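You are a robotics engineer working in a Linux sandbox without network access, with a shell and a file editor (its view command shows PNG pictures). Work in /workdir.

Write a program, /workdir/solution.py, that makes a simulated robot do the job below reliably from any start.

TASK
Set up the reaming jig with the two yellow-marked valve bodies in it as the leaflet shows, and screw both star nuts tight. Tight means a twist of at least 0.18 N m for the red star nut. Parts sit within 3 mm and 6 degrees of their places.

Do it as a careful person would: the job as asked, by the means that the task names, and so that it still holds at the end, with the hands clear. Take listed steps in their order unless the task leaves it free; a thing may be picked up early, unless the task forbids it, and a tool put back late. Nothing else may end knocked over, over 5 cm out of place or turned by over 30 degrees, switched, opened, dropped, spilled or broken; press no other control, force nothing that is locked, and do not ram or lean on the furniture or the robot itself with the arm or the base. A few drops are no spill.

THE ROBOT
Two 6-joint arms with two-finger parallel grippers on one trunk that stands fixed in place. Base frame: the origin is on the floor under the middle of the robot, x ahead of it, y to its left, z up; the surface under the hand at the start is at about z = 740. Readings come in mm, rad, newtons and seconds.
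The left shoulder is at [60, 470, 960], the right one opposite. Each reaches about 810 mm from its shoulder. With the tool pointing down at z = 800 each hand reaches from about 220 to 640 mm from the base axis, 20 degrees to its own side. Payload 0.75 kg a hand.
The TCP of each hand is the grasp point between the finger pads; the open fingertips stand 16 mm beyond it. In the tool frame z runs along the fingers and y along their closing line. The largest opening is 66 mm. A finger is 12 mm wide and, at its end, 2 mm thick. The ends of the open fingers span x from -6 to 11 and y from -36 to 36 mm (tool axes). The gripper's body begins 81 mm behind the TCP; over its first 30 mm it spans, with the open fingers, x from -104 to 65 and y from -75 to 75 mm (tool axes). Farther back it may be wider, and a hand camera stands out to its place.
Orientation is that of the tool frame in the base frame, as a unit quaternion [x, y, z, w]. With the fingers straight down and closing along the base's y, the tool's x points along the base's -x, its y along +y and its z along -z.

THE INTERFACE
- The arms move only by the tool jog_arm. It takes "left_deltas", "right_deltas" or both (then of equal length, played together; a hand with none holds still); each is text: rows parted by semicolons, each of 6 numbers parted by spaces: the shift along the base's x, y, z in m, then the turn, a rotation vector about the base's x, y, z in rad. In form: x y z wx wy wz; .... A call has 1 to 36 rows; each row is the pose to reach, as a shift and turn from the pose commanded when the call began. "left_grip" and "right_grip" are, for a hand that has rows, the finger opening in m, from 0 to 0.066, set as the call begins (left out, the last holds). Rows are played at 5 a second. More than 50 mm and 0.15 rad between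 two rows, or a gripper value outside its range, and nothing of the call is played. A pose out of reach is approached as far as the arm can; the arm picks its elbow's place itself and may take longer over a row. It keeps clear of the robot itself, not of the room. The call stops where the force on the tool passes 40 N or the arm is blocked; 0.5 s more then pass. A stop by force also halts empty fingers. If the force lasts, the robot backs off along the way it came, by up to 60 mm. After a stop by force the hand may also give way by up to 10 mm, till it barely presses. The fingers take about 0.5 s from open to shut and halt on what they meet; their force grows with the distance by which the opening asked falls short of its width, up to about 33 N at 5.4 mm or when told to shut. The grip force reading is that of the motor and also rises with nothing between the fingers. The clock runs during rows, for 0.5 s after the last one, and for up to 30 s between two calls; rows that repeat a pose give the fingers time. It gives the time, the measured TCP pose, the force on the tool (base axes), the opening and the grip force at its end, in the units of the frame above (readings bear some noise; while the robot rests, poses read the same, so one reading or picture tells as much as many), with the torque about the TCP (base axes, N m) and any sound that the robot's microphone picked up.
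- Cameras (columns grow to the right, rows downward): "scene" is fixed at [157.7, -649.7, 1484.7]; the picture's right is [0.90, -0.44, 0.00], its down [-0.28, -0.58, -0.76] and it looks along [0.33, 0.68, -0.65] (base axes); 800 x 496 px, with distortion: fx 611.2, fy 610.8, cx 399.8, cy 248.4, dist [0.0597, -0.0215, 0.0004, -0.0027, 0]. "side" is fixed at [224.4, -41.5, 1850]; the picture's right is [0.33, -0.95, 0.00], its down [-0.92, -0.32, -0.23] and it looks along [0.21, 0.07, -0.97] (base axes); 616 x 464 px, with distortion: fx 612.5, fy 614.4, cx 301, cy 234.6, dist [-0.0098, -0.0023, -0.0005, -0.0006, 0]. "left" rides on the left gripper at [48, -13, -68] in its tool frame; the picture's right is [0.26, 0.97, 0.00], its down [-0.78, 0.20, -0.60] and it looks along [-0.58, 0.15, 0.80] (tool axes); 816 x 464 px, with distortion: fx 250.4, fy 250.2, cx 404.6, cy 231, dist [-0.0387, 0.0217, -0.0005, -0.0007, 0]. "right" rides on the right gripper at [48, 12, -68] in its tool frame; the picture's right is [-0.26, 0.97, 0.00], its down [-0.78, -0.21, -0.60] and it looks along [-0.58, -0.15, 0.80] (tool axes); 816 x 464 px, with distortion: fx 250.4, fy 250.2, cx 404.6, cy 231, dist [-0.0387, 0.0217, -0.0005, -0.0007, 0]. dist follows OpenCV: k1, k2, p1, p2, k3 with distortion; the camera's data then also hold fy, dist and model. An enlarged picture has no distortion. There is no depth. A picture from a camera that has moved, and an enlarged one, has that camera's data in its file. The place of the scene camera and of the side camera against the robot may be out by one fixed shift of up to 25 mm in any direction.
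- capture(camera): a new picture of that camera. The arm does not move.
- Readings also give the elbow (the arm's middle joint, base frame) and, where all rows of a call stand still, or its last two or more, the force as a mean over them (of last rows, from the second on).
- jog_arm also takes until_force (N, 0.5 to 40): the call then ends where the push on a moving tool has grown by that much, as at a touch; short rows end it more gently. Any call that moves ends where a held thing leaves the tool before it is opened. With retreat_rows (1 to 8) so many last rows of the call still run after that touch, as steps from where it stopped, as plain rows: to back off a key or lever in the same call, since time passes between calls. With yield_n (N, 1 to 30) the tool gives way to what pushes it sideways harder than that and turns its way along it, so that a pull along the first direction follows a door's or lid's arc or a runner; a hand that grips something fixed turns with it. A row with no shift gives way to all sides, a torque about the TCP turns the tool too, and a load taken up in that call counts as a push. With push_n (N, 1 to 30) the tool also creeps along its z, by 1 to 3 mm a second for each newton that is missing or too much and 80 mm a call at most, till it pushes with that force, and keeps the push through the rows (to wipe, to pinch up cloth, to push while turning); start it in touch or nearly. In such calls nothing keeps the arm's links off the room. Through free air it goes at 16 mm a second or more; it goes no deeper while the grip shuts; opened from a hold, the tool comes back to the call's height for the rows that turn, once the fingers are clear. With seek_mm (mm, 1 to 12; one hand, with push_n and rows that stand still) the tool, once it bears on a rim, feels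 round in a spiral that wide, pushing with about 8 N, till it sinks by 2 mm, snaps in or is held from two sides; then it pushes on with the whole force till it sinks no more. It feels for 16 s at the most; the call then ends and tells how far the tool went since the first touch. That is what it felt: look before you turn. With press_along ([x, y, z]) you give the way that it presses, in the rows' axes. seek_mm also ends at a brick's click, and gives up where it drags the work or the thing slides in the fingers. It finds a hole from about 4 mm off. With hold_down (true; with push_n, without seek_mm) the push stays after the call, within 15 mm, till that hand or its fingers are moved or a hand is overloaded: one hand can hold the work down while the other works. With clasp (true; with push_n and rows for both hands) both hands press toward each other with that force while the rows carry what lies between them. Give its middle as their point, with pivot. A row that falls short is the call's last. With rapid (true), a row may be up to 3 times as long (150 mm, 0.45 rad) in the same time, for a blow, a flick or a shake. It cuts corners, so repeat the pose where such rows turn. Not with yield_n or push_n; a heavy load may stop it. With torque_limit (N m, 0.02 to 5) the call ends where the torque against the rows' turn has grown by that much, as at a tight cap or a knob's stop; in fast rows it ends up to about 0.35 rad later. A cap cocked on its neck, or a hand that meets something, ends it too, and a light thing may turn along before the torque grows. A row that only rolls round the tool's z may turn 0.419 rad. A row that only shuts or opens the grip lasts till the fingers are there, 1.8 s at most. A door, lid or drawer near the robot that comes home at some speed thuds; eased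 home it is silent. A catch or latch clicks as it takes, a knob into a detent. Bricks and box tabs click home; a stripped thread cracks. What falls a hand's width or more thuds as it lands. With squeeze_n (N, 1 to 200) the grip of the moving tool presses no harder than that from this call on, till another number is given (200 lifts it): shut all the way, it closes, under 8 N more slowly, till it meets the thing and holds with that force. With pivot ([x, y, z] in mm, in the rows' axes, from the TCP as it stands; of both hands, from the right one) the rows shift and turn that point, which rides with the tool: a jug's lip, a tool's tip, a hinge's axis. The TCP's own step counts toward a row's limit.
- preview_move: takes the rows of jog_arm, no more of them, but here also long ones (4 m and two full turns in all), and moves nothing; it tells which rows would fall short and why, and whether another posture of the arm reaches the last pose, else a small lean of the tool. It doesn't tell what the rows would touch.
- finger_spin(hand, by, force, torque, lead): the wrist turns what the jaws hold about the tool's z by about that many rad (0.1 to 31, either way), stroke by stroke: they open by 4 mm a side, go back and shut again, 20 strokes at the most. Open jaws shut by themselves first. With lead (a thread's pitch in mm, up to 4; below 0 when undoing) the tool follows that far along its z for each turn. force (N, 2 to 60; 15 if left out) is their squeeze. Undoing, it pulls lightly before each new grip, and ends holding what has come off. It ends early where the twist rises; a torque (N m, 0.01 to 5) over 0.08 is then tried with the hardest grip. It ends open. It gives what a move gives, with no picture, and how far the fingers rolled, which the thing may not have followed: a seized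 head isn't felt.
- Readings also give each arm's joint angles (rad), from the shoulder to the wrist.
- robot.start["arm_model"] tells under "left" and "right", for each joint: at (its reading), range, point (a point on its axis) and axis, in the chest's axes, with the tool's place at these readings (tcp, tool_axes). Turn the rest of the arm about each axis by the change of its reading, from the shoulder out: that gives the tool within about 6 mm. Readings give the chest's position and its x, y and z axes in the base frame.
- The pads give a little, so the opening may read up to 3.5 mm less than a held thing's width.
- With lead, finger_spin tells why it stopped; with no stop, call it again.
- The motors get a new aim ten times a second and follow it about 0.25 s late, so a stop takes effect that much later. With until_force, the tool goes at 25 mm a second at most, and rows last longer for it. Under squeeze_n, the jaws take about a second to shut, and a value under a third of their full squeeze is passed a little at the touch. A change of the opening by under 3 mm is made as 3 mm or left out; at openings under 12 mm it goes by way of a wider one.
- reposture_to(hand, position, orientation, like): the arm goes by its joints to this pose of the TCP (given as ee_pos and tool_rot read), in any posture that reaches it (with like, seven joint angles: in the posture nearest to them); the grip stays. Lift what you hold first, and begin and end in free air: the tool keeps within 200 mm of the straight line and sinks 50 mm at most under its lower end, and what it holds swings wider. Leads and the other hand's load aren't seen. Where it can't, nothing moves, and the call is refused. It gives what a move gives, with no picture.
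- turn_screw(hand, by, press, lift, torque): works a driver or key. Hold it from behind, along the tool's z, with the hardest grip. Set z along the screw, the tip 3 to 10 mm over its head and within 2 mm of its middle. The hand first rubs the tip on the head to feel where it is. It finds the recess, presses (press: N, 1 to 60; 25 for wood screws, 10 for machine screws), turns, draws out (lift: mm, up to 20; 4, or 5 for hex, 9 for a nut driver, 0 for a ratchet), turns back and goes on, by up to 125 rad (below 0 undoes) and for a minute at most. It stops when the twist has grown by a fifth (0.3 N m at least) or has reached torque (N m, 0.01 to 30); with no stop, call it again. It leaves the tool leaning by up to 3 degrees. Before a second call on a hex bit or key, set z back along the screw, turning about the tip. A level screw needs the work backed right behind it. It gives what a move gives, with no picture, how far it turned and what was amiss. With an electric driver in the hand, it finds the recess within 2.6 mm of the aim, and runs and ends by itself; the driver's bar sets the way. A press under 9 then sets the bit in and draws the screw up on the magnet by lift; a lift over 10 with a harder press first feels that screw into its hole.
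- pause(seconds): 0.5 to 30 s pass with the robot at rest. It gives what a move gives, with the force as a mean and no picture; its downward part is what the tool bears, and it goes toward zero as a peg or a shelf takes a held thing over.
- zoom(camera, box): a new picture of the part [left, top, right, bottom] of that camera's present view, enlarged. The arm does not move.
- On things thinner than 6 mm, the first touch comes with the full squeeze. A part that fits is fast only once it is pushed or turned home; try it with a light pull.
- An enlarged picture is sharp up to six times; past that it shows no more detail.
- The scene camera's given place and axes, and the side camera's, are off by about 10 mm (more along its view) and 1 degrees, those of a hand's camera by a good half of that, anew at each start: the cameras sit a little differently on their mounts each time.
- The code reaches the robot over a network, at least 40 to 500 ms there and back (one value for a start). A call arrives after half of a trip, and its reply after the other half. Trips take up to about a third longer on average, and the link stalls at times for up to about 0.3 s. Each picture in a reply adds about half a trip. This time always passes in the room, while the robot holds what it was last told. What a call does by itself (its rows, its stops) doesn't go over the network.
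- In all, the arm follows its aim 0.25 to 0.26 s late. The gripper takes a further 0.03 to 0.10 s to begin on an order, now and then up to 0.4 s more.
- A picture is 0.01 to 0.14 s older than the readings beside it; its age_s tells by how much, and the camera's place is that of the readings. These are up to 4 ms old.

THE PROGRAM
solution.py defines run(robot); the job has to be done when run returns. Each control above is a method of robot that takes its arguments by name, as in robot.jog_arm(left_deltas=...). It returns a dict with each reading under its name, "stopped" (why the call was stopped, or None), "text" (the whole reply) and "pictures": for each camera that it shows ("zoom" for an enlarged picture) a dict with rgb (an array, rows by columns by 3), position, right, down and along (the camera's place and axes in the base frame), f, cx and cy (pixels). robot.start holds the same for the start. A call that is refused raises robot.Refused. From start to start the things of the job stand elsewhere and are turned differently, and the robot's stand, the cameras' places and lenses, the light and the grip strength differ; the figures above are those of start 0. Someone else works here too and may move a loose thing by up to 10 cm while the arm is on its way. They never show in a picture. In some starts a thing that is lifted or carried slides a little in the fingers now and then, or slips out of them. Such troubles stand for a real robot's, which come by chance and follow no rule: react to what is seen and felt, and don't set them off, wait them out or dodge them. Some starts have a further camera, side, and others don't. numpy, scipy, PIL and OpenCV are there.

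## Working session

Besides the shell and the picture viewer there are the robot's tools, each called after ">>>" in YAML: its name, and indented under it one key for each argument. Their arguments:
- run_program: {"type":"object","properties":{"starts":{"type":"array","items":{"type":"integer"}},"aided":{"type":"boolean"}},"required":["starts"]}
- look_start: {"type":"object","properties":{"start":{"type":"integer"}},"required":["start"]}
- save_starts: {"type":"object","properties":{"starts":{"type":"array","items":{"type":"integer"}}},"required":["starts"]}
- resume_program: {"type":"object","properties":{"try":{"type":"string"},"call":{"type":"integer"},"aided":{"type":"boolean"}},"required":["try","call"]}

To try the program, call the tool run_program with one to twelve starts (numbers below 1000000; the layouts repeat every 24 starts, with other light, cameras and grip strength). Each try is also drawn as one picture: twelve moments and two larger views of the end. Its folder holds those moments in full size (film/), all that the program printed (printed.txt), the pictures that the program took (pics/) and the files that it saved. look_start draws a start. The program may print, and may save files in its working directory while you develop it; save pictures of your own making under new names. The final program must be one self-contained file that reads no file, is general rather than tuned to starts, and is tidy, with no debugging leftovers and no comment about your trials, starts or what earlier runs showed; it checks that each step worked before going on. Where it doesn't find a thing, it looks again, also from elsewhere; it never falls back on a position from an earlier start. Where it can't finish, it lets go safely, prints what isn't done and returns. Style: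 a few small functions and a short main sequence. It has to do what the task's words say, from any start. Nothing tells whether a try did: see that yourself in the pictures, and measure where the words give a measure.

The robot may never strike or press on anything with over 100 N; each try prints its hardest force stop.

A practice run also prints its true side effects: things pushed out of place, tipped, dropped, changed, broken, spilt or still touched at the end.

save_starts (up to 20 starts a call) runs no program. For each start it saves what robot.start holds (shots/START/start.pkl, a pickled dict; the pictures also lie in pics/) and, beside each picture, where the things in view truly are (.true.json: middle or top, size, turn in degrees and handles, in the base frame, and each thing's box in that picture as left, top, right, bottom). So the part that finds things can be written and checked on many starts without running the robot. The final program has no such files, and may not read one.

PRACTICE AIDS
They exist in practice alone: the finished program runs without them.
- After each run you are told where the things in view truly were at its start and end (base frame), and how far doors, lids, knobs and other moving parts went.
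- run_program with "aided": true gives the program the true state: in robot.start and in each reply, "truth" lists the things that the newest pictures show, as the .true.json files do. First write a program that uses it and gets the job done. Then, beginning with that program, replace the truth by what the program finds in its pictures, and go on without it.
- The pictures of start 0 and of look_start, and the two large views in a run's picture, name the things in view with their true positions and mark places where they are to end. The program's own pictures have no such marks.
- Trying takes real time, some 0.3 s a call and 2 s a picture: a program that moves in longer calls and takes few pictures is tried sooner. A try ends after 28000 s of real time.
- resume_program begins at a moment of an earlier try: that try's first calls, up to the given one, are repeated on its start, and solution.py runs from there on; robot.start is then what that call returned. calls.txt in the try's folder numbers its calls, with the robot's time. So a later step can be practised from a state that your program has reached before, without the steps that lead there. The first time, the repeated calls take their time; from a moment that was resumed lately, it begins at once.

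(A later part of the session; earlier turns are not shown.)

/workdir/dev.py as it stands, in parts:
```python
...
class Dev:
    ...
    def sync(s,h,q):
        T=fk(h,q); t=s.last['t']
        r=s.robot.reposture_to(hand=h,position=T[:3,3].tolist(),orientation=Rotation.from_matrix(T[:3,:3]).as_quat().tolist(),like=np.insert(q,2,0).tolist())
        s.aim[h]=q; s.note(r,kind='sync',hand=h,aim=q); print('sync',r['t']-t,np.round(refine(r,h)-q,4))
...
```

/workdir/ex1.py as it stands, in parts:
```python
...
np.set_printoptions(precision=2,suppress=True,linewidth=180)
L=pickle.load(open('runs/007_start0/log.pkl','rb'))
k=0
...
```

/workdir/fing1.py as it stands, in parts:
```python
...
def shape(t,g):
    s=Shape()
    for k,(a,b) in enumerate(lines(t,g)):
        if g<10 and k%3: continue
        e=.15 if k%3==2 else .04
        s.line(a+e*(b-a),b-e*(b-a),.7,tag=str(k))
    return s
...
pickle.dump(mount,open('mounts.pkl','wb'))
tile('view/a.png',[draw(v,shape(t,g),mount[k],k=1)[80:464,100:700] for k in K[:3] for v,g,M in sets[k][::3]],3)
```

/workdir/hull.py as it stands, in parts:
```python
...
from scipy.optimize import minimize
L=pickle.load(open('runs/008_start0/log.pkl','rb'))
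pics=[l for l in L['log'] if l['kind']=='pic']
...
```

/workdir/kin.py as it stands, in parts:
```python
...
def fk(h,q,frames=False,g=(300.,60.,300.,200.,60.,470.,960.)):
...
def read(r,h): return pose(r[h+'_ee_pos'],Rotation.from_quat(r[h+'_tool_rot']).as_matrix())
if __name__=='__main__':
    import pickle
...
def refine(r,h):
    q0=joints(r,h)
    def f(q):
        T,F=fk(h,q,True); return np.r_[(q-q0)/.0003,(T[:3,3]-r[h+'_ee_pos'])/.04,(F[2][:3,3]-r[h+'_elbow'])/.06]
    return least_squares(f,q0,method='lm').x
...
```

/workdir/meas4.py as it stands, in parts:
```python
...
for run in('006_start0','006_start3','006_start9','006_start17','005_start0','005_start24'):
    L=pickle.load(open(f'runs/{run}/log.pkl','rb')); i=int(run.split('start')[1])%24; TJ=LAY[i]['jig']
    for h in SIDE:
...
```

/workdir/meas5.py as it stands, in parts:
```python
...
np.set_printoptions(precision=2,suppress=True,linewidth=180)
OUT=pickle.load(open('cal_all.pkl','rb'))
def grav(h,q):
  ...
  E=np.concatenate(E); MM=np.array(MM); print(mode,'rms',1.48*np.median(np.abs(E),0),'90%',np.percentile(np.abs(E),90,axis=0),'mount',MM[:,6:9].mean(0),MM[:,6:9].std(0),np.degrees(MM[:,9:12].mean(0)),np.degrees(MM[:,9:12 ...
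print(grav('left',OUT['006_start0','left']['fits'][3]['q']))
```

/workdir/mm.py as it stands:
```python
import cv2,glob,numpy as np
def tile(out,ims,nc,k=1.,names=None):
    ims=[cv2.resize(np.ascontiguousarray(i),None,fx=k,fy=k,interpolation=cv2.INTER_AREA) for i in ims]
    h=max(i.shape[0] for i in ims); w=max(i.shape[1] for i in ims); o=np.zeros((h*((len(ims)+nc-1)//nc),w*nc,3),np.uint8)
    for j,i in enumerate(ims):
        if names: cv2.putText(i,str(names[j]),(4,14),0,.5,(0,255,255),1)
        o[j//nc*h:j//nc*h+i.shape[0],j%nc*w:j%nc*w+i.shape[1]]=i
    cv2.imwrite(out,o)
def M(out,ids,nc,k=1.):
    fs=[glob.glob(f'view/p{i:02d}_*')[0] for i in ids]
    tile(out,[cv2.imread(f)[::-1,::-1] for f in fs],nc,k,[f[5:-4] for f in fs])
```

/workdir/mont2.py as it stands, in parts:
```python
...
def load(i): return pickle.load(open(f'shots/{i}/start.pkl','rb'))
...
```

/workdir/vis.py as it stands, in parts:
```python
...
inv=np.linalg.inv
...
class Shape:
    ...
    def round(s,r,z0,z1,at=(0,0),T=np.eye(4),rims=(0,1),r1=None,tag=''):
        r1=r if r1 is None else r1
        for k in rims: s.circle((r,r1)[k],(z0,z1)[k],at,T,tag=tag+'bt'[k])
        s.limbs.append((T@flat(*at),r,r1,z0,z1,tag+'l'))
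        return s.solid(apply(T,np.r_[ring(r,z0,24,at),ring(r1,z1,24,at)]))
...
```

```bash
mkdir -p /workdir/src && cd /workdir/src && cat > a_geo.py <<'EOF'
"""Sets up the reaming jig with two valve bodies, as its leaflet shows. Units: mm, rad, N."""
import math
from functools import lru_cache
from itertools import product

import cv2
import numpy as np
from numpy.linalg import inv, norm
from scipy.optimize import least_squares
from scipy.spatial import ConvexHull
from scipy.spatial.transform import Rotation

PI, DEG = math.pi, math.pi / 180


class Trouble(Exception):
    """A step did not work."""


# ---------------------------------------------------------------- poses

def turn(x, y, z):
    """The rotation matrix of a rotation vector."""
    return cv2.Rodrigues(np.array([x, y, z], float))[0]


def pose(place=(0, 0, 0), axes=None):
    T = np.eye(4)
    T[:3, 3] = place
    if axes is not None:
        T[:3, :3] = axes
    return T


def flat(x, y, z=0., yaw=0.):
    return pose((x, y, z), turn(0, 0, yaw))


def spin(x, y, z):
    return pose(axes=turn(x, y, z))


def raised(T, height):
    return pose((0, 0, height)) @ T


def twist(d):
    return pose(d[:3], turn(*d[3:]))


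def untwist(T):
    return np.r_[T[:3, 3], Rotation.from_matrix(T[:3, :3]).as_rotvec()]


def adjoint(T):
    """Carries a small twist from the frame T into the frame that T is given in."""
    R = T[:3, :3]
    return np.block([[R, np.cross(T[:3, 3], R.T).T], [np.zeros((3, 3)), R]])


def apply(T, points):
    return np.asarray(points, float) @ T[:3, :3].T + T[:3, 3]


def unit(v):
    return v / np.maximum(norm(v, axis=-1, keepdims=True), 1e-9)


def spread(*sigmas):
    return np.diag(np.array(sigmas, float) ** 2)


def tilt(A, B):
    """The angle between the z axes of two poses."""
    return math.acos(min(1., max(-1., A[:3, 2] @ B[:3, 2])))


# ---------------------------------------------------------------- shapes

def ring(r, z, n=20, at=(0, 0)):
    a = np.arange(n) * 2 * PI / n
    return np.c_[at[0] + r * np.cos(a), at[1] + r * np.sin(a), np.full(n, float(z))]


def rectangle(w, d, z, at=(0, 0)):
    return np.array([[at[0] + a * w / 2, at[1] + b * d / 2, z] for a, b in ((-1, -1), (1, -1), (1, 1), (-1, 1))], float)


class Shape:
    """A thing as convex solids, with the edges that a camera sees on it."""

    def __init__(self):
        self.points, self.ways = np.zeros((0, 3)), np.zeros((0, 3))
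        self.barrels, self.corners, self.faces = [], [], []

    def line(self, a, b, step=1.5):
        a, b = np.array(a, float), np.array(b, float)
        n = max(1, round(norm(b - a) / step))
        self.points = np.r_[self.points, a + np.outer((np.arange(n) + .5) / n, b - a)]
        self.ways = np.r_[self.ways, np.tile(unit(b - a), (n, 1))]
        return self

    def loop(self, corners, step=1.5):
        for a, b in zip(corners, np.roll(corners, -1, 0)):
            self.line(a, b, step)
        return self

    def circle(self, r, z, T=np.eye(4)):
        return self.loop(apply(T, ring(r, z, 36)), 9)

    def solid(self, *corners):
        corners = np.concatenate(corners)
        self.corners.append(corners)
        self.faces.append(np.unique(ConvexHull(corners).equations.round(5), axis=0))
        return self

    def prism(self, base, rise, step=1.5, solid=True):
        top = base + rise
        self.loop(base, step).loop(top, step)
        for a, b in zip(base, top):
            self.line(a, b, step)
        return self.solid(base, top) if solid else self

    def barrel(self, r, z0, z1, T=np.eye(4), rims=(0, 1), r1=None):
        r1 = r if r1 is None else r1
        for k in rims:
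            self.circle((r, r1)[k], (z0, z1)[k], T)
        self.barrels.append((T, r, r1, z0, z1))
        return self.solid(apply(T, ring(r, z0)), apply(T, ring(r1, z1)))

    def edges(self, eye):
        """Points on the edges and on the barrels' outlines as seen from the eye, with their directions."""
        points, ways = [self.points], [self.ways]
        for T, r0, r1, z0, z1 in self.barrels:
            x, y, z = apply(inv(T), eye)
            ratio = (r0 + (r1 - r0) * (z - z0) / (z1 - z0)) / max(math.hypot(x, y), 1e-6)
            n = int((z1 - z0) / 1.5 + .25)
            for side in (-1, 1) if abs(ratio) < 1 and n else ():
                a = math.atan2(y, x) + side * math.acos(ratio)
                A, B = apply(T, [[r * math.cos(a), r * math.sin(a), h] for r, h in ((r0, z0), (r1, z1))])
                points.append(A + np.outer((np.arange(n) + .5) / n, B - A))
                ways.append(np.tile(unit(B - A), (n, 1)))
        return np.concatenate(points), np.concatenate(ways)

    def hides(self, eye, points, margin):
        """Which of the points lie behind the solids, grown by the margin."""
        hidden = np.zeros(len(points), bool)
        for faces in self.faces:
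            slope = (points - eye) @ faces[:, :3].T
            t = -(faces[:, :3] @ eye + faces[:, 3] - margin) / np.where(np.abs(slope) < 1e-9, 1e-9, slope)
            hidden |= np.where(slope < 0, t, 0).max(1).clip(0) < np.where(slope >= 0, t, 1).min(1).clip(None, 1)
        return hidden

    def distance(self, points):
        """How far the nearest of the points stays outside the solids."""
        return min((faces[:, :3] @ points.T + faces[:, 3:]).max(0).min() for faces in self.faces)

    @lru_cache
    def skin(self):
        """Points all over the surface, about 3 mm apart."""
        points = []
        for corners in self.corners:
            for a, b, c in corners[ConvexHull(corners).simplices]:
                n = int(max(norm(a - b), norm(b - c), norm(a - c)) / 2.5) + 1
                i, j = np.triu_indices(n + 1)
                points.append(a + np.outer(i / n, b - a) + np.outer(1 - j / n, c - a))
        points = np.concatenate(points)
        return points[np.unique((points / 3).round(), axis=0, return_index=True)[1]]


# ---------------------------------------------------------------- pictures

class View:
    """A picture with its lens. Points and poses are in the camera's frame."""

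    def __init__(self, picture):
        self.rgb = picture['rgb']
        self.size = np.array(self.rgb.shape[1::-1])
        self.focal = np.array([picture['f'], picture.get('fy', picture['f'])])
        self.centre = np.array([picture['cx'], picture['cy']])
        self.dist = np.array(picture.get('dist', np.zeros(5)), float)
        axes = Rotation.from_matrix(np.c_[picture['right'], picture['down'], picture['along']])
        self.told = pose(picture['position'], axes.as_matrix())
        self.tones = cv2.GaussianBlur(np.sqrt(self.rgb.astype(np.float32) + 8) * 16, (0, 0), .6)

    def pixels(self, points):
        z = np.maximum(points[..., 2], 1.)
        x, y = points[..., 0] / z, points[..., 1] / z
        k1, k2, p1, p2, _ = self.dist
        r = np.minimum(x * x + y * y, 5.)
        g = 1 + k1 * r + k2 * r * r
        bent = [x * g + 2 * p1 * x * y + p2 * (r + 2 * x * x), y * g + p1 * (r + 2 * y * y) + 2 * p2 * x * y]
        return np.stack(bent, -1) * self.focal + self.centre

    def ray(self, pixel):
        lens = np.r_[np.c_[np.diag(self.focal), self.centre], [[0, 0, 1]]]
        xy = cv2.undistortPointsIter(np.array([[pixel]], float), lens, self.dist, None, None, (3, 40, 1e-7))
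        return np.r_[xy[0, 0], 1.]

    def inside(self, uv, margin=2):
        return ((uv > margin) & (uv < self.size - 1 - margin)).all(-1)

    def outline(self, shape, T, grow=0):
        """The pixels that a shape covers."""
        mask = np.zeros(self.rgb.shape[:2], np.uint8)
        for corners in shape.corners:
            points = apply(T, corners)
            if points[:, 2].max() > 5:
                hull = cv2.convexHull((self.pixels(points).clip(-4000, 4000) * 8).astype(np.int32))
                cv2.fillConvexPoly(mask, hull, 1, shift=3)
        return (cv2.dilate(mask, np.ones((2 * grow + 1,) * 2, np.uint8)) if grow else mask) > 0

    def visible(self, shape, T, others):
        """The edge points of a shape that neither it nor the others hide."""
        eye = inv(T)[:3, 3]
        points, ways = shape.edges(eye)
        seen = apply(T, points)
        ok = (seen[:, 2] > 10) & self.inside(self.pixels(seen))
        ok[ok] = ~shape.hides(eye, points[ok], -.25)
        for other, place in others:
            back = inv(place)
            ok[ok] = ~other.hides(back[:3, 3], apply(back, seen[ok]), .8)
        return points[ok], ways[ok]

    def scan(self, T, points, ways, reach, image):
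        """Steps in the image across each edge point: their offsets and strengths, and how a twist moves the point."""
        seen = apply(T, points)
        uv = self.pixels(seen)
        along = self.pixels(apply(T, points + .2 * ways)) - uv
        weight = np.minimum(norm(along, axis=1) * 4, 1)
        along = unit(along)
        across = np.c_[-along[:, 1], along[:, 0]]
        slide = np.stack([((self.pixels(seen + .1 * T[:3, k]) - uv) * across).sum(1) * 10 for k in range(3)], 1)
        steps = np.arange(-reach - 1, reach + 1.01, .5)
        grid = uv[:, None] + steps[:, None] * across[:, None]
        profile = sum(cv2.remap(image, (grid + k * along[:, None]).astype(np.float32), None, cv2.INTER_LINEAR,
                                borderMode=cv2.BORDER_REPLICATE) for k in (-1, 0, 1)) / 3
        slope = np.sqrt((np.atleast_3d(profile[:, 2:] - profile[:, :-2]) ** 2).mean(2))
        a, b, c = slope[:, :-2], slope[:, 1:-1], slope[:, 2:]
        peak = (b > a) & (b >= c)
        offset = steps[2:-2] + .25 * (a - c) / np.minimum(a - 2 * b + c, -1e-6) * peak
        return np.c_[slide, np.cross(points, slide)], offset, b * peak, weight

    def fit(self, shape, T, prior, reaches, others=(), image=None, start=None, faint=4.):
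        """Draws a shape's edges onto the picture's. Gives the pose, the share of edges found and the covariance."""
        guess, trust = T, inv(prior)
        T = T if start is None else start
        for reach in reaches:
            points, ways = self.visible(shape, T, others)
            if len(points) < 10:
                return T, 0., prior
            J, offset, step, weight = self.scan(T, points, ways, reach, self.tones if image is None else image)
            merit = step ** 2 / (step ** 2 + (2.5 * faint) ** 2) * (step > .6 * faint)
            merit *= np.sqrt(step / np.maximum(step.max(1, keepdims=True), 1e-6))
            moved, d = untwist(inv(guess) @ T), np.zeros(6)
            for width in np.repeat(np.geomspace(max(reach / 2, .7), max(reach / 6, .6), 5), 2):
                match = merit * np.exp(-.5 * ((offset - (J @ d)[:, None]) / width) ** 2)
                total = match.sum(1) + 1e-9
                weighted = J.T * (weight * total / (total + .15) / (2 * width) ** 2)
                H = weighted @ J + trust
                d = np.linalg.solve(H, weighted @ ((match * offset).sum(1) / total) - trust @ moved)
            T = T @ twist(d)
        return T, float(weight @ (total > .15) / weight.sum()), inv(H)
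EOF
cd /workdir && cat > dims.py <<'EOF'
import sys,pickle; sys.path.insert(0,'src')
from a_geo import *
import kin
from mm import tile
np.set_printoptions(precision=2,suppress=True,linewidth=180)
CAL=pickle.load(open('cal_all.pkl','rb')); DQ={'left':np.radians([-.7,0,0,2.4,0,-1.3]),'right':np.radians([-.1,-.3,0,.45,-.65,.1])}
PICS={}
for run in('007_start0','008_start0'):
    for l in pickle.load(open(f'runs/{run}/log.pkl','rb'))['log']:
        if l['kind']=='pic' and l['cam'] in DQ:
            h=l['cam']; v=View(l['pic']); v.cam=kin.fk(h,kin.refine(l['r'],h)+DQ[h])@flat(.3,0,-2)@CAL['006_start0',h]['M']; v.M=CAL['006_start0',h]['M']; PICS[l['tag']]=v
def hand(g=66):
    s=Shape()
    for k in(-1,1):
        s.solid(np.array([[x,k*(g/2+y),z] for x,y,z in((8.5,0,16.8),(8.5,.8,16.8),(-1.6,0,16.8),(-1.6,.8,16.8),(20,5,-40),(20,26,-40),(-24,6,-45),(-24,27,-45),(30,6,-58),(30,27,-58),(-27,6,-60),(-27,27,-60))]))
    return s
def draw(v,shape,T,others=(),k=1):
    im=cv2.resize(v.rgb[:,:,::-1],None,fx=k,fy=k,interpolation=cv2.INTER_CUBIC); P,_=v.visible(shape,T,others); U=(v.pixels(apply(T,P))+.5)*k-.5
    for u in U: cv2.circle(im,(int(u[0]*16),int(u[1]*16)),14,(255,0,255),-1,cv2.LINE_AA,4)
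    a=np.maximum(U.min(0)-15,0).astype(int); b=(U.max(0)+15).astype(int)
    return im[a[1]:b[1],a[0]:b[0]][::-1,::-1]
def solve(name,make,p0,views,its=5,sig=1.5):
    p=np.array(p0,float); Ts=[]; O=[[(hand(),inv(PICS[t].M))] for t,_ in views]; sh=make(*p)
    for (t,W),o in zip(views,O):
        v=PICS[t]; T=inv(v.cam)@W; k=v.focal[0]/250
        c=[v.fit(sh,T,spread(5,5,2,.01,.01,.3),[4*k,2*k,max(k,2)],o,start=T@flat(a,b,0,y)) for a in(-4,0,4) for b in(-4,0,4) for y in((0,) if name!='nut' else (0,.3,.6))]
        Ts.append(max(c,key=lambda c:c[1])[0])
    for it in range(its):
        n=len(p); N=n+6*len(views); H=np.zeros((N,N)); g=np.zeros(N); H[:n,:n]=np.eye(n)/sig**2; g[:n]=(p0-p)/sig**2; sh=make(*p); sc=[]
        for i,((t,W),o) in enumerate(zip(views,O)):
            v=PICS[t]; T=Ts[i]; eye=inv(T)[:3,3]; A,D=sh.edges(eye); P,Dv=v.visible(sh,T,o); idx=[np.where((A==x).all(1))[0][0] for x in P]
            reach=max(3,v.focal[0]/250*(2.2 if it<2 else 1)); J,off,st,w=v.scan(T,P,Dv,reach,v.tones); j=(st*np.exp(-.5*(off/reach*1.5)**2)).argmax(1); r=np.arange(len(j)); off,st=off[r,j],st[r,j]
            w=w*(st>2.5)/(1+(off/(reach/3))**2); Jp=[]
            for k in range(n):
                q=p.copy(); q[k]+=1e-4; B,_=make(*q).edges(eye); Jp.append(((B[idx]-P)*1e4*J[:,:3]).sum(1) if len(B)==len(A) else np.zeros(len(P)))
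            F=np.zeros((len(P),N)); F[:,:n]=np.array(Jp).T; F[:,n+6*i:n+6*i+6]=J; H+=(F.T*w)@F; g+=(F.T*w)@off
            s=slice(n+6*i,n+6*i+6); Wt=inv(spread(8,8,1,.005,.005,1)); H[s,s]+=Wt; g[s]-=Wt@(untwist(inv(inv(v.cam)@W)@T)*[1,1,1,1,1,0]); sc.append((w>.5).mean())
        d=np.linalg.solve(H,g); p=p+d[:n]; Ts=[T@twist(d[n+6*i:n+6*i+6]) for i,T in enumerate(Ts)]
    import inspect
    print(name,dict(zip(inspect.signature(make).parameters,p.round(2).tolist())),'sd',np.sqrt(np.diag(inv(H))[:n]),np.array(sc))
    for (t,W),T in zip(views,Ts): print('   ',t,untwist(inv(W)@PICS[t].cam@T)*[1,1,1,57,57,57])
    return [draw(PICS[t],make(*p),T,o,1 if PICS[t].focal[0]>300 else 2) for (t,W),T,o in zip(views,Ts,O)]
def vee(a,d,h):
    s=Shape().prism(np.array([[x,-7,z] for x,z in((-15,0),(15,0),(15,h),(a,h),(0,h-d),(-a,h),(-15,h))],float),[0,14,0],solid=False)
    for k in(-1,1): s.solid(np.array([[k*x,y,z] for x,z in((0,0),(15,0),(15,h),(a,h),(0,h-d)) for y in(-7,7)],float))
    return s
def bush(R,r,z,b1,b2,c): return Shape().barrel(r,0,z,rims=(0,)).barrel(R,z,23-c,rims=(0,1)).circle(b1,23).circle(b2,23-(b1-b2))
def washer(b1,b2,c): return Shape().barrel(12,0,8-c,rims=(0,1)).circle(12-c,8).circle(b1,8).circle(b2,8-(b1-b2))
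def nut(r,z,z1,ri,b1,b2,v):
    a=np.arange(56)*2*PI/56; R=17-v*(1-np.cos(7*a))/2; C=np.c_[R*np.cos(a),R*np.sin(a),0*a]
    return Shape().barrel(r,0,z,rims=(0,)).loop(C+[0,0,z],9).loop(C+[0,0,z1],9).solid(ring(17-v,z),ring(17-v,z1)).circle(ri,20).circle(b1,20).circle(b2,20-(b1-b2))
def rack(w,d,h,c,ch,rt,top):
    s=Shape().prism(rectangle(w,d,0),[0,0,h],3)
    for x in(-25,25): T=flat(x,0,h); s.barrel(10,0,c,T).barrel(6,c,top-ch,T,rims=(1,)).barrel(6,top-ch,top,T,rims=(1,),r1=rt)
    return s
def bridge(r1,r2,r3,x1,x2,x3):
    s=Shape().prism(rectangle(292,40,0),[0,0,12],3)
    for k in(-1,1):
        for x,r in((x1,r1),(x2,r2),(x3,r3)): s.circle(r,12,flat(k*x,0))
    return s
def valve(za,ra,L,t0,rb,R,z0,z1,Rb,Rt,hx,h0,h1,rn):
    s=Shape().barrel(R,z0,z1,rims=()).circle(Rb,51).barrel(R,z1,51,rims=(1,),r1=Rt).prism(ring(hx,h0,6)[:,[1,0,2]],[0,0,h1-h0]).solid(ring(12,2),ring(12,z0))
    for a in(0,PI,-PI/2):
        T=flat(0,0,za,a)@spin(0,PI/2,0); s.barrel(ra,t0,L-1.5,T,rims=()).barrel(ra,L-1.5,L,T,rims=(1,),r1=ra-1.5).circle(rb,L,T).barrel(rn,13,t0-1,T,rims=())
    return s
if __name__=='__main__':
    V=flat(440,266,740,-36*DEG); ims=[]
    ims+=solve('vee',vee,[11.5,11.5,26],[('veeaz',V),('veez',V),('vee2az',flat(339,455,740,-50*DEG))])[1:2]
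    ims+=solve('bush',bush,[14.6,10.5,11,8.7,7.5,.5],[('bushaz',flat(349,-209,740)),('bushz',flat(519,-195,740))])[1:]
    ims+=solve('washer',washer,[5.4,4.4,.5],[('washeraz',flat(404,-147,740)),('washerbz',flat(404,-147,740))])[1:]
    ims+=solve('nut',nut,[10,7,18,8.5,5.3,4.3,2.6],[('nutaz',flat(409,-257,740,25*DEG)),('nutz',flat(409,-257,740,25*DEG))])
    R=flat(510,320,740,-PI/2); ims+=solve('rack',rack,[100,44,20,5,4,3.7,75],[('pillaraz',R),('pillarbz',R)],sig=3)[1:]
    B=flat(321,114,740,66*DEG); ims+=solve('bridge',bridge,[7.8,6,11.5,132,102,50],[('bridgea',B),('bridgeb',B),('bridgeaz',B)])[2:]
    A=flat(589,-61,740,-95*DEG)@flat(0,12); B=flat(676,-318,740,-8*DEG)@flat(0,12)
    ims+=solve('valve',valve,[11.5,10.3,38,24,7,13,40,49,10,11.5,15,29,36,9.5],[('valveaz',A),('valvebz',A),('valvecz',A),('valve2az',B),('valve2bz',B),('valve2cz',B)],its=8)[1:5:3]
    tile('view/a.png',ims,3)
EOF
rm -f view/a.png; time python dims.py
```

```text
vee {'a': 11.12, 'd': 11.0, 'h': 25.78} sd [0.02 0.05 0.07] [0.82 0.96 0.83]
    veeaz [ 1.76 -0.64 -1.35  1.28  0.25  0.86]
    veez [ 2.   -2.11 -1.09  0.33  0.41  1.33]
    vee2az [ 1.01 -0.71 -0.95  0.14  0.62  1.04]
bush {'R': 15.33, 'r': 10.24, 'z': 11.16, 'b1': 8.96, 'b2': 7.5, 'c': 0.57} sd [0.05 0.05 0.07 0.03 1.5  0.04] [0.54 0.71]
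    bushaz [ 5.16  1.97 -3.36 -0.24 -0.09  5.1 ]
    bushz [ 6.4   2.63  0.96 -0.12 -0.3  -5.85]
washer {'b1': 5.35, 'b2': 4.4, 'c': 0.1} sd [0.02 1.5  0.02] [0.74 0.56]
    washeraz [ 3.22  1.71  0.91  0.27 -0.37 -5.  ]
    washerbz [ 3.89  1.62  1.71  0.52 -0.6  -9.42]
nut {'r': 8.33, 'z': 8.77, 'z1': 18.09, 'ri': 8.4, 'b1': 5.09, 'b2': 4.22, 'v': 2.78} sd [0.07 0.06 0.03 0.02 0.02 0.01 0.03] [0.94 0.6 ]
    nutaz [ 2.29  0.14  6.35 -0.32 -0.33 12.48]
    nutz [ 1.93 -3.25  3.76  0.59 -0.99 11.07]
rack {'w': 99.69, 'd': 47.3, 'h': 17.94, 'c': 5.43, 'ch': 4.1, 'rt': 3.83, 'top': 76.44} sd [0.14 0.16 0.27 0.13 0.06 0.03 0.17] [0.6  0.69]
    pillaraz [1.   0.67 0.84 0.47 0.47 0.65]
    pillarbz [ 0.31  0.09  0.75 -0.01  0.15  0.84]
bridge {'r1': 7.41, 'r2': 5.78, 'r3': 11.19, 'x1': 132.59, 'x2': 102.57, 'x3': 50.24} sd [0.04 0.04 0.05 0.09 0.08 0.07] [0.68 0.91 0.68]
    bridgea [-1.25 -0.68 -2.5  -0.95 -0.    1.23]
    bridgeb [-1.07 -0.2  -0.79  0.03 -0.43  1.19]
    bridgeaz [-1.33 -0.76 -2.5  -0.98 -0.01  1.23]
valve {'za': 10.88, 'ra': 10.61, 'L': 38.15, 't0': 24.0, 'rb': 7.03, 'R': 13.59, 'z0': 40.0, 'z1': 48.28, 'Rb': 10.36, 'Rt': 11.74, 'hx': 15.14, 'h0': 28.14, 'h1': 35.48, 'rn': 9.83} sd [0.18 0.05 0.16 1.5  0.06 0.07 1.5  0.26 0.05 0.05 0.07 0.13 0.08 0.05] [0.41 0.44 0.54 0.49 0.42 0.57]
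    valveaz [-1.68  4.6  -0.   -0.33 -0.36  0.46]
    valvebz [-1.96  4.03  1.52  0.24 -0.57 -0.22]
    valvecz [-2.34  3.86 -0.19  0.7  -0.13 -0.27]
    valve2az [ 4.92  3.    0.98  0.32 -0.2  -1.52]
    valve2bz [5.98 4.71 0.83 1.27 0.72 0.94]
    valve2cz [ 1.93  2.23 -0.27 -0.4   0.23  0.44]
real	0m23.336s
user	0m23.717s
sys	0m0.520s
```

View /workdir/view/a.png

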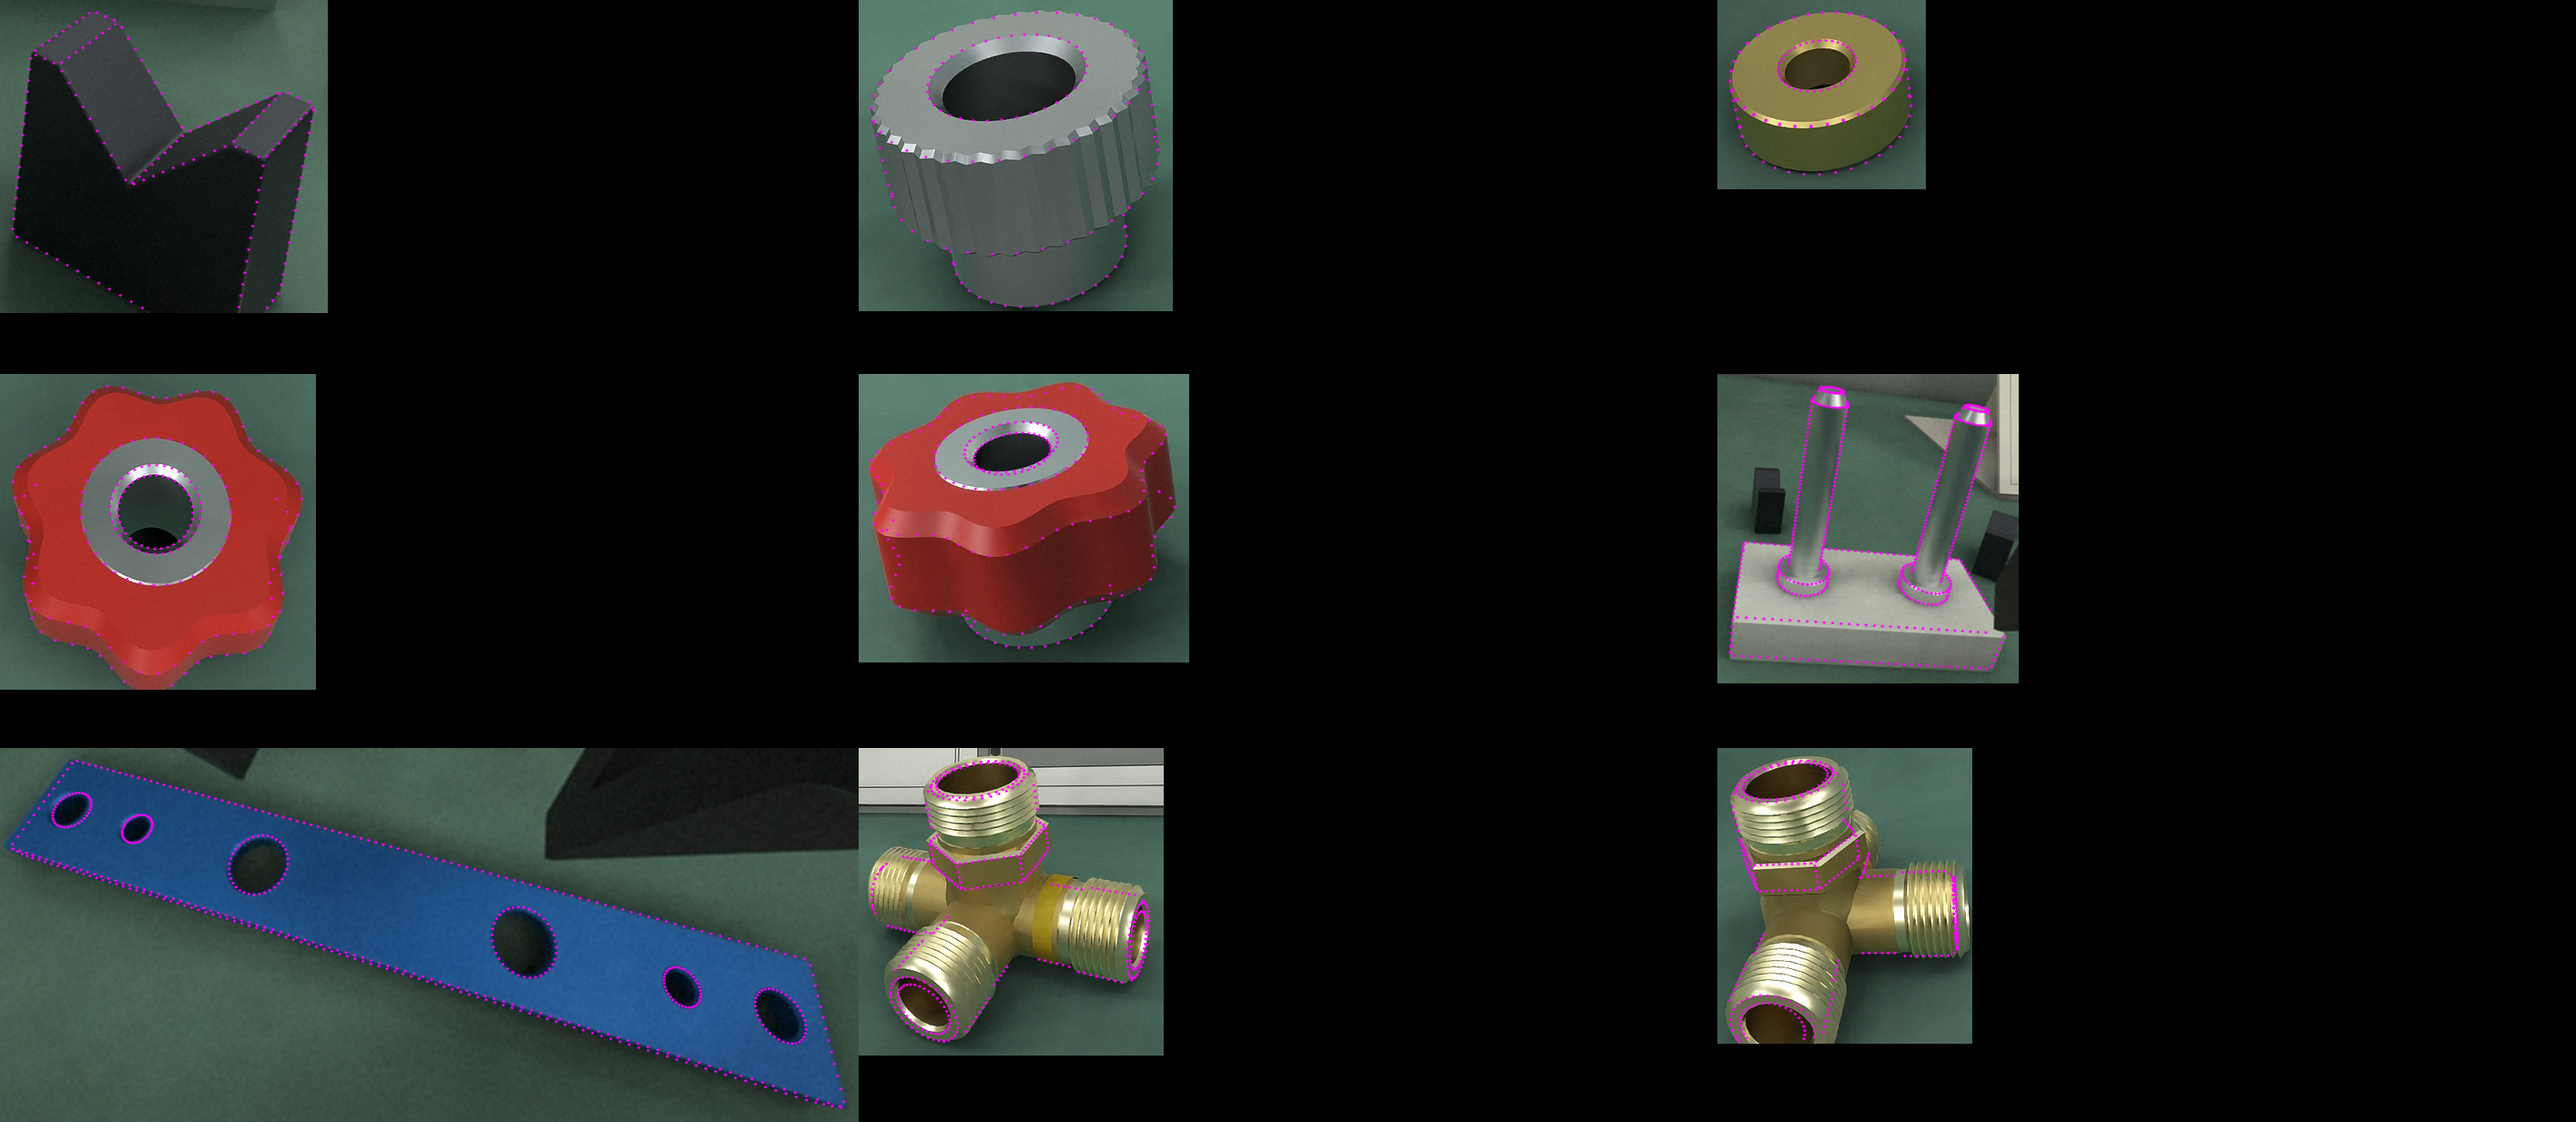

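```bash
cd /workdir && cat > dims2.py <<'EOF'
from dims import *
def nut(R0,r,z,z1,ri,b1,v):
    a=np.arange(56)*2*PI/56; R=R0-v*(1-np.cos(7*a))/2; C=np.c_[R*np.cos(a),R*np.sin(a),0*a]
    return Shape().barrel(r,0,z,rims=(0,)).loop(C+[0,0,z],9).loop(C+[0,0,z1],9).solid(ring(R0-v,z),ring(R0-v,z1)).circle(ri,20).circle(b1,20)
ims=solve('nut',nut,[18,9,8,18,9,5.4,3],[('nutaz',flat(409,-257,740,37*DEG)),('nutz',flat(409,-257,740,37*DEG))])[1:]
def valve(za,ra,Lb,rb,R,z1,Rb,Rt,hx,h0,h1,rn,ch):
    s=Shape().barrel(R,40,z1,rims=(1,)).circle(Rb,51).barrel(R,z1,51,rims=(1,),r1=Rt).prism(ring(hx,h0,6)[:,[1,0,2]],[0,0,h1-h0]).solid(ring(12,2),ring(12,40))
    for a,L in((0,38),(PI,38),(-PI/2,Lb)):
        T=flat(0,0,za,a)@spin(0,PI/2,0); s.barrel(ra,L-13,L-ch,T,rims=(1,)).barrel(ra,L-ch,L,T,rims=(1,),r1=ra-ch).circle(rb,L,T).barrel(rn,12,22,T,rims=())
    return s
A=flat(589,-61,740,-95*DEG)@flat(0,14); B=flat(676,-318,740,-8*DEG)@flat(0,14)
views=[('valveaz',A),('valvebz',A),('valvecz',A),('valve2az',B),('valve2bz',B),('valve2cz',B)]
for t,_ in views:
    v=PICS[t]; f=np.log(cv2.GaussianBlur(v.rgb.astype(np.float32),(0,0),1.2)+12); b=np.clip((f[...,0]-f[...,1]+.3)*400,20,100); d=np.clip((f[...,0]-f[...,1]-.25)*400,0,80)*np.clip((4.9-f[...,0])*4,0,1)
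    v.tones=np.dstack([b+d]*3).astype(np.float32)
ims+=solve('valve',valve,[11.5,11.3,38,7,13.5,49,10,11.7,15.3,28,35.5,10,1.6],views,its=8)
ims.append(PICS['valvebz'].tones.astype(np.uint8)[::-1,::-1][100:440,280:660])
tile('view/a.png',ims,4)
EOF
rm -f view/a.png; time python dims2.py
```

```text
nut {'R0': 17.94, 'r': 9.22, 'z': 8.77, 'z1': 18.06, 'ri': 8.82, 'b1': 5.35, 'v': 3.0} sd [0.08 0.11 0.06 0.03 0.04 0.03 0.03] [0.89 0.78]
    nutaz [ 4.16 -1.28  0.34 -0.17 -0.16  0.56]
    nutz [ 4.83 -1.09  1.21  0.1  -0.89  0.72]
valve {'za': 12.31, 'ra': 11.64, 'Lb': 38.13, 'rb': 7.51, 'R': 14.08, 'z1': 49.41, 'Rb': 9.69, 'Rt': 12.84, 'hx': 15.98, 'h0': 28.21, 'h1': 35.49, 'rn': 10.9, 'ch': 1.95} sd [0.07 0.02 0.04 0.05 0.02 0.08 0.03 0.05 0.03 0.17 0.12 0.02 0.02] [0.28 0.39 0.42 0.53 0.4  0.47]
    valveaz [-1.75  0.92  2.93  0.18  0.35  0.41]
    valvebz [-1.09  0.33  3.46  0.58  0.18  0.01]
    valvecz [-2.37  0.39  3.73  0.46  0.76  0.29]
    valve2az [ 2.38 -1.17  3.32 -0.32 -0.19 -0.01]
    valve2bz [ 2.41 -1.02  3.1  -0.17 -0.42 -0.13]
    valve2cz [ 2.72 -0.21  3.69  0.14 -0.94  0.39]
real	0m19.238s
user	0m22.188s
sys	0m0.360s
```

View /workdir/view/a.png

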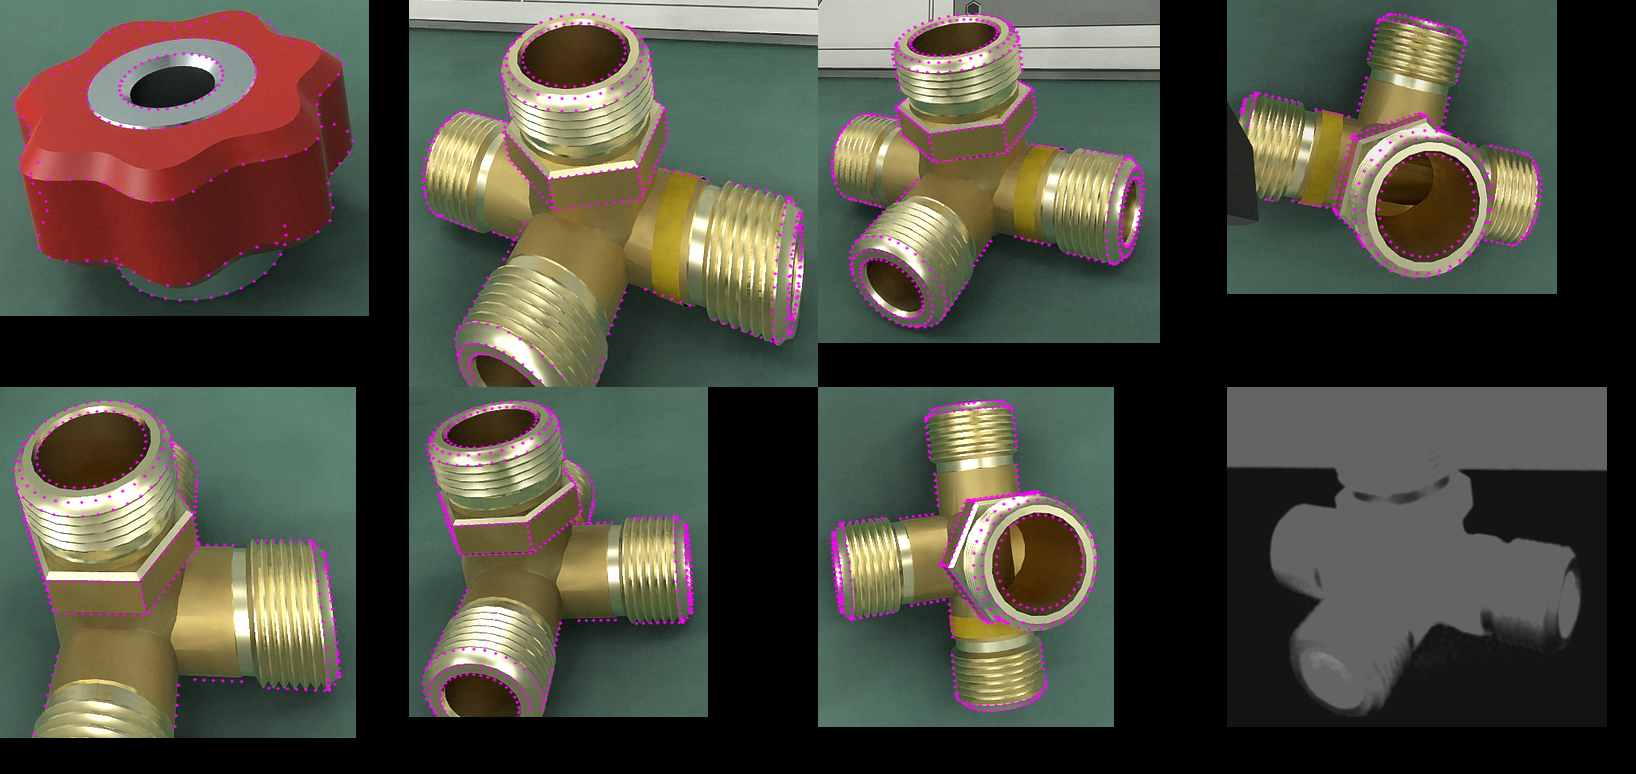

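```bash
cd /workdir/src && cat > b_models.py <<'EOF'
from a_geo import *  #dev


# ---------------------------------------------------------------- the hand and the things

TABLE, PLATE = 740., 20.
POCKET_DEPTH, VALVE_FOOT, STUD_TOP = 8., 11., 97.
BRIDGE_FOOT = VALVE_FOOT + 51
BRIDGE_TOP = BRIDGE_FOOT + 12
POCKETS = [flat(x, y, 0, yaw) for x, y, yaw in
           [(x, 10, PI / 2) for x in (-77, -23, 23, 77)] + [(x, -17, 0) for x in (-50, 50)]]
TIP, PAD_X = 16., 3.4


def block(x0, x1, y0, y1, z0, z1):
    return np.array(list(product((x0, x1), (y0, y1), (z0, z1))), float)


@lru_cache
def hand_shape(gap, side):
    """The hand in its tool frame; the edges are those of the fingers that its camera sees."""
    hand = Shape()
    for k in (-1, 1):
        def finger(*points):
            return np.array([(x, k * (gap / 2 + y), z) for x, y, z in points])
        front, back = finger((8.5, .8, 16.8), (16.9, 18.9, -25)), finger((-1.6, 0, 16.8), (-24, 6.2, -45))
        for a, b in (front, back, finger((7.5, 0, 16.8), (-.6, 0, 16.8))):
            hand.line(a + .04 * (b - a), b - .04 * (b - a), .8)
        waist = finger((19, 5, -36), (19, 23, -36), (-21, 5, -36), (-21, 23, -36))
        hand.solid(finger((8.5, 0, 16.8), (8.5, .8, 16.8), (-1.6, 0, 16.8), (-1.6, .8, 16.8)), waist)
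        hand.solid(waist, finger(*product((-28, 30), (6, 28), (-52, -60))), finger(*product((-22, 22), (6, 29), (-77,))))
    hand.solid(block(-22, 22, -77, 77, -101, -76), block(-38, 33, -25, 25, -101, -76))
    hand.solid(block(30, 66, -12 - 13 * side, 12 - 13 * side, -96, -72))
    hand.solid(block(-116, -100, -26, 26, -122, -98), block(-75, -30, -26, 26, -138, -116))
    return hand.solid(block(-40, 35, -35, 35, -235, -101))


def jig_shape():
    jig = Shape().prism(rectangle(300, 100, -PLATE), [0, 0, PLATE], 3)
    for pocket in POCKETS:
        jig.loop(apply(pocket, rectangle(33.6, 17.6, 0)), 2)
    for k in (-1, 1):
        jig.circle(7.5, 0, flat(132 * k, 10)).barrel(7, 0, 4, flat(102 * k, 10))
        jig.barrel(4, 4, STUD_TOP - 1, flat(102 * k, 10), rims=(1,))
        for y in (-39, 39):
            jig.prism(apply(flat(138 * k, y, 0, PI / 2), ring(5.4, 0, 6)), [0, 0, 3], 2)
    return jig


def vee_shape():
    face = np.array([(x, -7, z) for x, z in ((0, 0), (15, 0), (15, 26), (11, 26), (0, 15))], float)
    vee = Shape().prism(np.r_[face[1:], face[3:0:-1] * [-1, 1, 1]], [0, 14, 0], solid=False)
    return vee.solid(face, face * [1, -1, 1]).solid(face * [-1, 1, 1], face * [-1, -1, 1])


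def pillar_shape(shape, T=np.eye(4)):
    shape.barrel(6, -14, 0, T, rims=()).barrel(10, 0, 5.3, T).barrel(6, 5.3, 73, T, rims=(1,))
    return shape.barrel(6, 73, 77, T, rims=(1,), r1=3.8)


def rack_shape():
    return Shape().prism(rectangle(100, 44, 0), [0, 0, 18], 3)


def valve_shape():
    valve = Shape().barrel(13.6, 38, 49.3, rims=()).barrel(13.6, 49.3, 51, rims=(1,), r1=12.2).circle(10.2, 51)
    valve.prism(ring(15.5, 28.2, 6)[:, [1, 0, 2]], [0, 0, 7.3]).solid(ring(12, 2), ring(12, 38))
    for yaw in (0, PI, -PI / 2):
        T = flat(0, 0, 12, yaw) @ spin(0, PI / 2, 0)
        valve.barrel(10.4, 12, 23, T, rims=()).barrel(11.2, 24, 36.2, T, rims=())
        valve.barrel(11.2, 36.2, 38, T, rims=(1,), r1=9.4).circle(7.3, 38, T)
    return valve


def bridge_shape():
    bridge = Shape().prism(rectangle(292, 40, 0), [0, 0, 12], 2)
    for k, (x, r) in product((-1, 1), ((132, 7.4), (102, 5.8), (50, 11.2))):
        bridge.circle(r, 12, flat(k * x, 0))
    return bridge


def bush_shape():
    return Shape().barrel(10, 0, 11, rims=(0,)).barrel(15, 11, 22.5).circle(8.8, 23).circle(7.4, 22.9)


def washer_shape():
    return Shape().barrel(12, 0, 7.8).circle(5.3, 8)


def nut_shape():
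    star = ring(1, 0, 56) * (16.45 + 1.5 * np.cos(np.arange(56) * PI / 4))[:, None]
    nut = Shape().barrel(9.2, 0, 8.8, rims=(0,)).loop(star + [0, 0, 8.8], 9).loop(star + [0, 0, 18.1], 9)
    return nut.solid(ring(16.4, 8.8), ring(16.4, 18.1), ring(14, 19.8)).circle(8.8, 20).circle(5.3, 20)
EOF
cd /workdir && cat > col1.py <<'EOF'
import sys,pickle,json; sys.path.insert(0,'src')
from b_models import *
from mm import tile
np.set_printoptions(precision=2,suppress=True,linewidth=180)
S={}
for i in range(24):
    st=pickle.load(open(f'shots/{i}/start.pkl','rb'))
    for h in('left','right'):
        rgb=st['pictures'][h]['rgb']; f=np.log(cv2.GaussianBlur(rgb.astype(np.float32),(0,0),.8)+10)
        c=np.dstack([f[...,0]-f[...,1],f[...,2]-f[...,1],f[...,1]]); m=(c[...,0]<-.15)&(c[...,1]<0)&(rgb[...,1]>45); mat=np.median(c[m],0); S.setdefault('matabs',[]).append(mat[None]); c=c-mat
        S.setdefault('mat',[]).append(c[cv2.erode(m.astype(np.uint8),np.ones((5,5)))>0][::50])
        fm=View(st['pictures'][h]).outline(hand_shape(66,1 if h=='left' else -1),inv(pickle.load(open('mounts.pkl','rb')).get((i,h),np.eye(4))) if 0 else pickle.load(open('mounts.pkl','rb')).get((i,h),np.eye(4)),3) if i else None
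        if fm is None: continue
        for t in json.load(open(f'shots/{i}/pics/000_{h}.true.json'))['things']:
            if 'box' not in t: continue
            a,b,cc,d=t['box']
            if a<0 or b<0 or cc>815 or d>463 or fm[b:d,a:cc].any(): continue
            w,hh=cc-a,d-b; k=.25
            S.setdefault(t['name'],[]).append(c[int(b+k*hh):int(d-k*hh)+1,int(a+k*w):int(cc-k*w)+1].reshape(-1,3))
for k,v in S.items():
    A=np.concatenate(v); print(k[:22].ljust(22),len(v),*[np.percentile(A[:,j],[2,15,50,85,98]) for j in range(3)])
EOF
python col1.py
```

```text
matabs                 48 [-0.35 -0.32 -0.28 -0.25 -0.22] [-0.18 -0.16 -0.12 -0.08 -0.03] [4.79 4.82 4.92 5.07 5.19]
mat                    48 [-0.03 -0.02 -0.    0.02  0.04] [-0.02 -0.01 -0.    0.01  0.02] [-0.3  -0.11  0.01  0.07  0.12]
knurled guide bush     18 [0.04 0.13 0.21 0.24 0.26] [0.02 0.06 0.1  0.12 0.13] [-1.35 -0.96 -0.2   0.22  0.48]
thick brass washer     22 [0.2  0.28 0.34 0.37 0.4 ] [-0.57 -0.36 -0.27 -0.12  0.02] [-0.92 -0.38  0.26  0.54  0.69]
red star nut           9 [0.2  0.26 0.51 1.08 1.3 ] [-0.    0.05  0.1   0.12  0.14] [-1.09 -0.62 -0.1   0.34  0.63]
black vee block        49 [-0.05  0.01  0.13  0.21  0.24] [-0.    0.04  0.12  0.18  0.21] [-1.51 -1.36 -1.03 -0.6  -0.06]
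yellow-marked valve bo 13 [0.04 0.27 0.33 0.4  0.57] [-0.77 -0.47 -0.23 -0.06  0.03] [-0.78 -0.36  0.02  0.36  0.61]
blue bridge plate      3 [-0.53 -0.5  -0.44  0.    0.04] [-0.01  0.01  0.58  0.61  0.63] [-0.99 -0.41 -0.21 -0.09 -0.  ]
guide pillar           12 [-0.01  0.05  0.17  0.23  0.26] [-0.01  0.01  0.05  0.07  0.09] [-0.24 -0.13  0.04  0.23  0.36]
```

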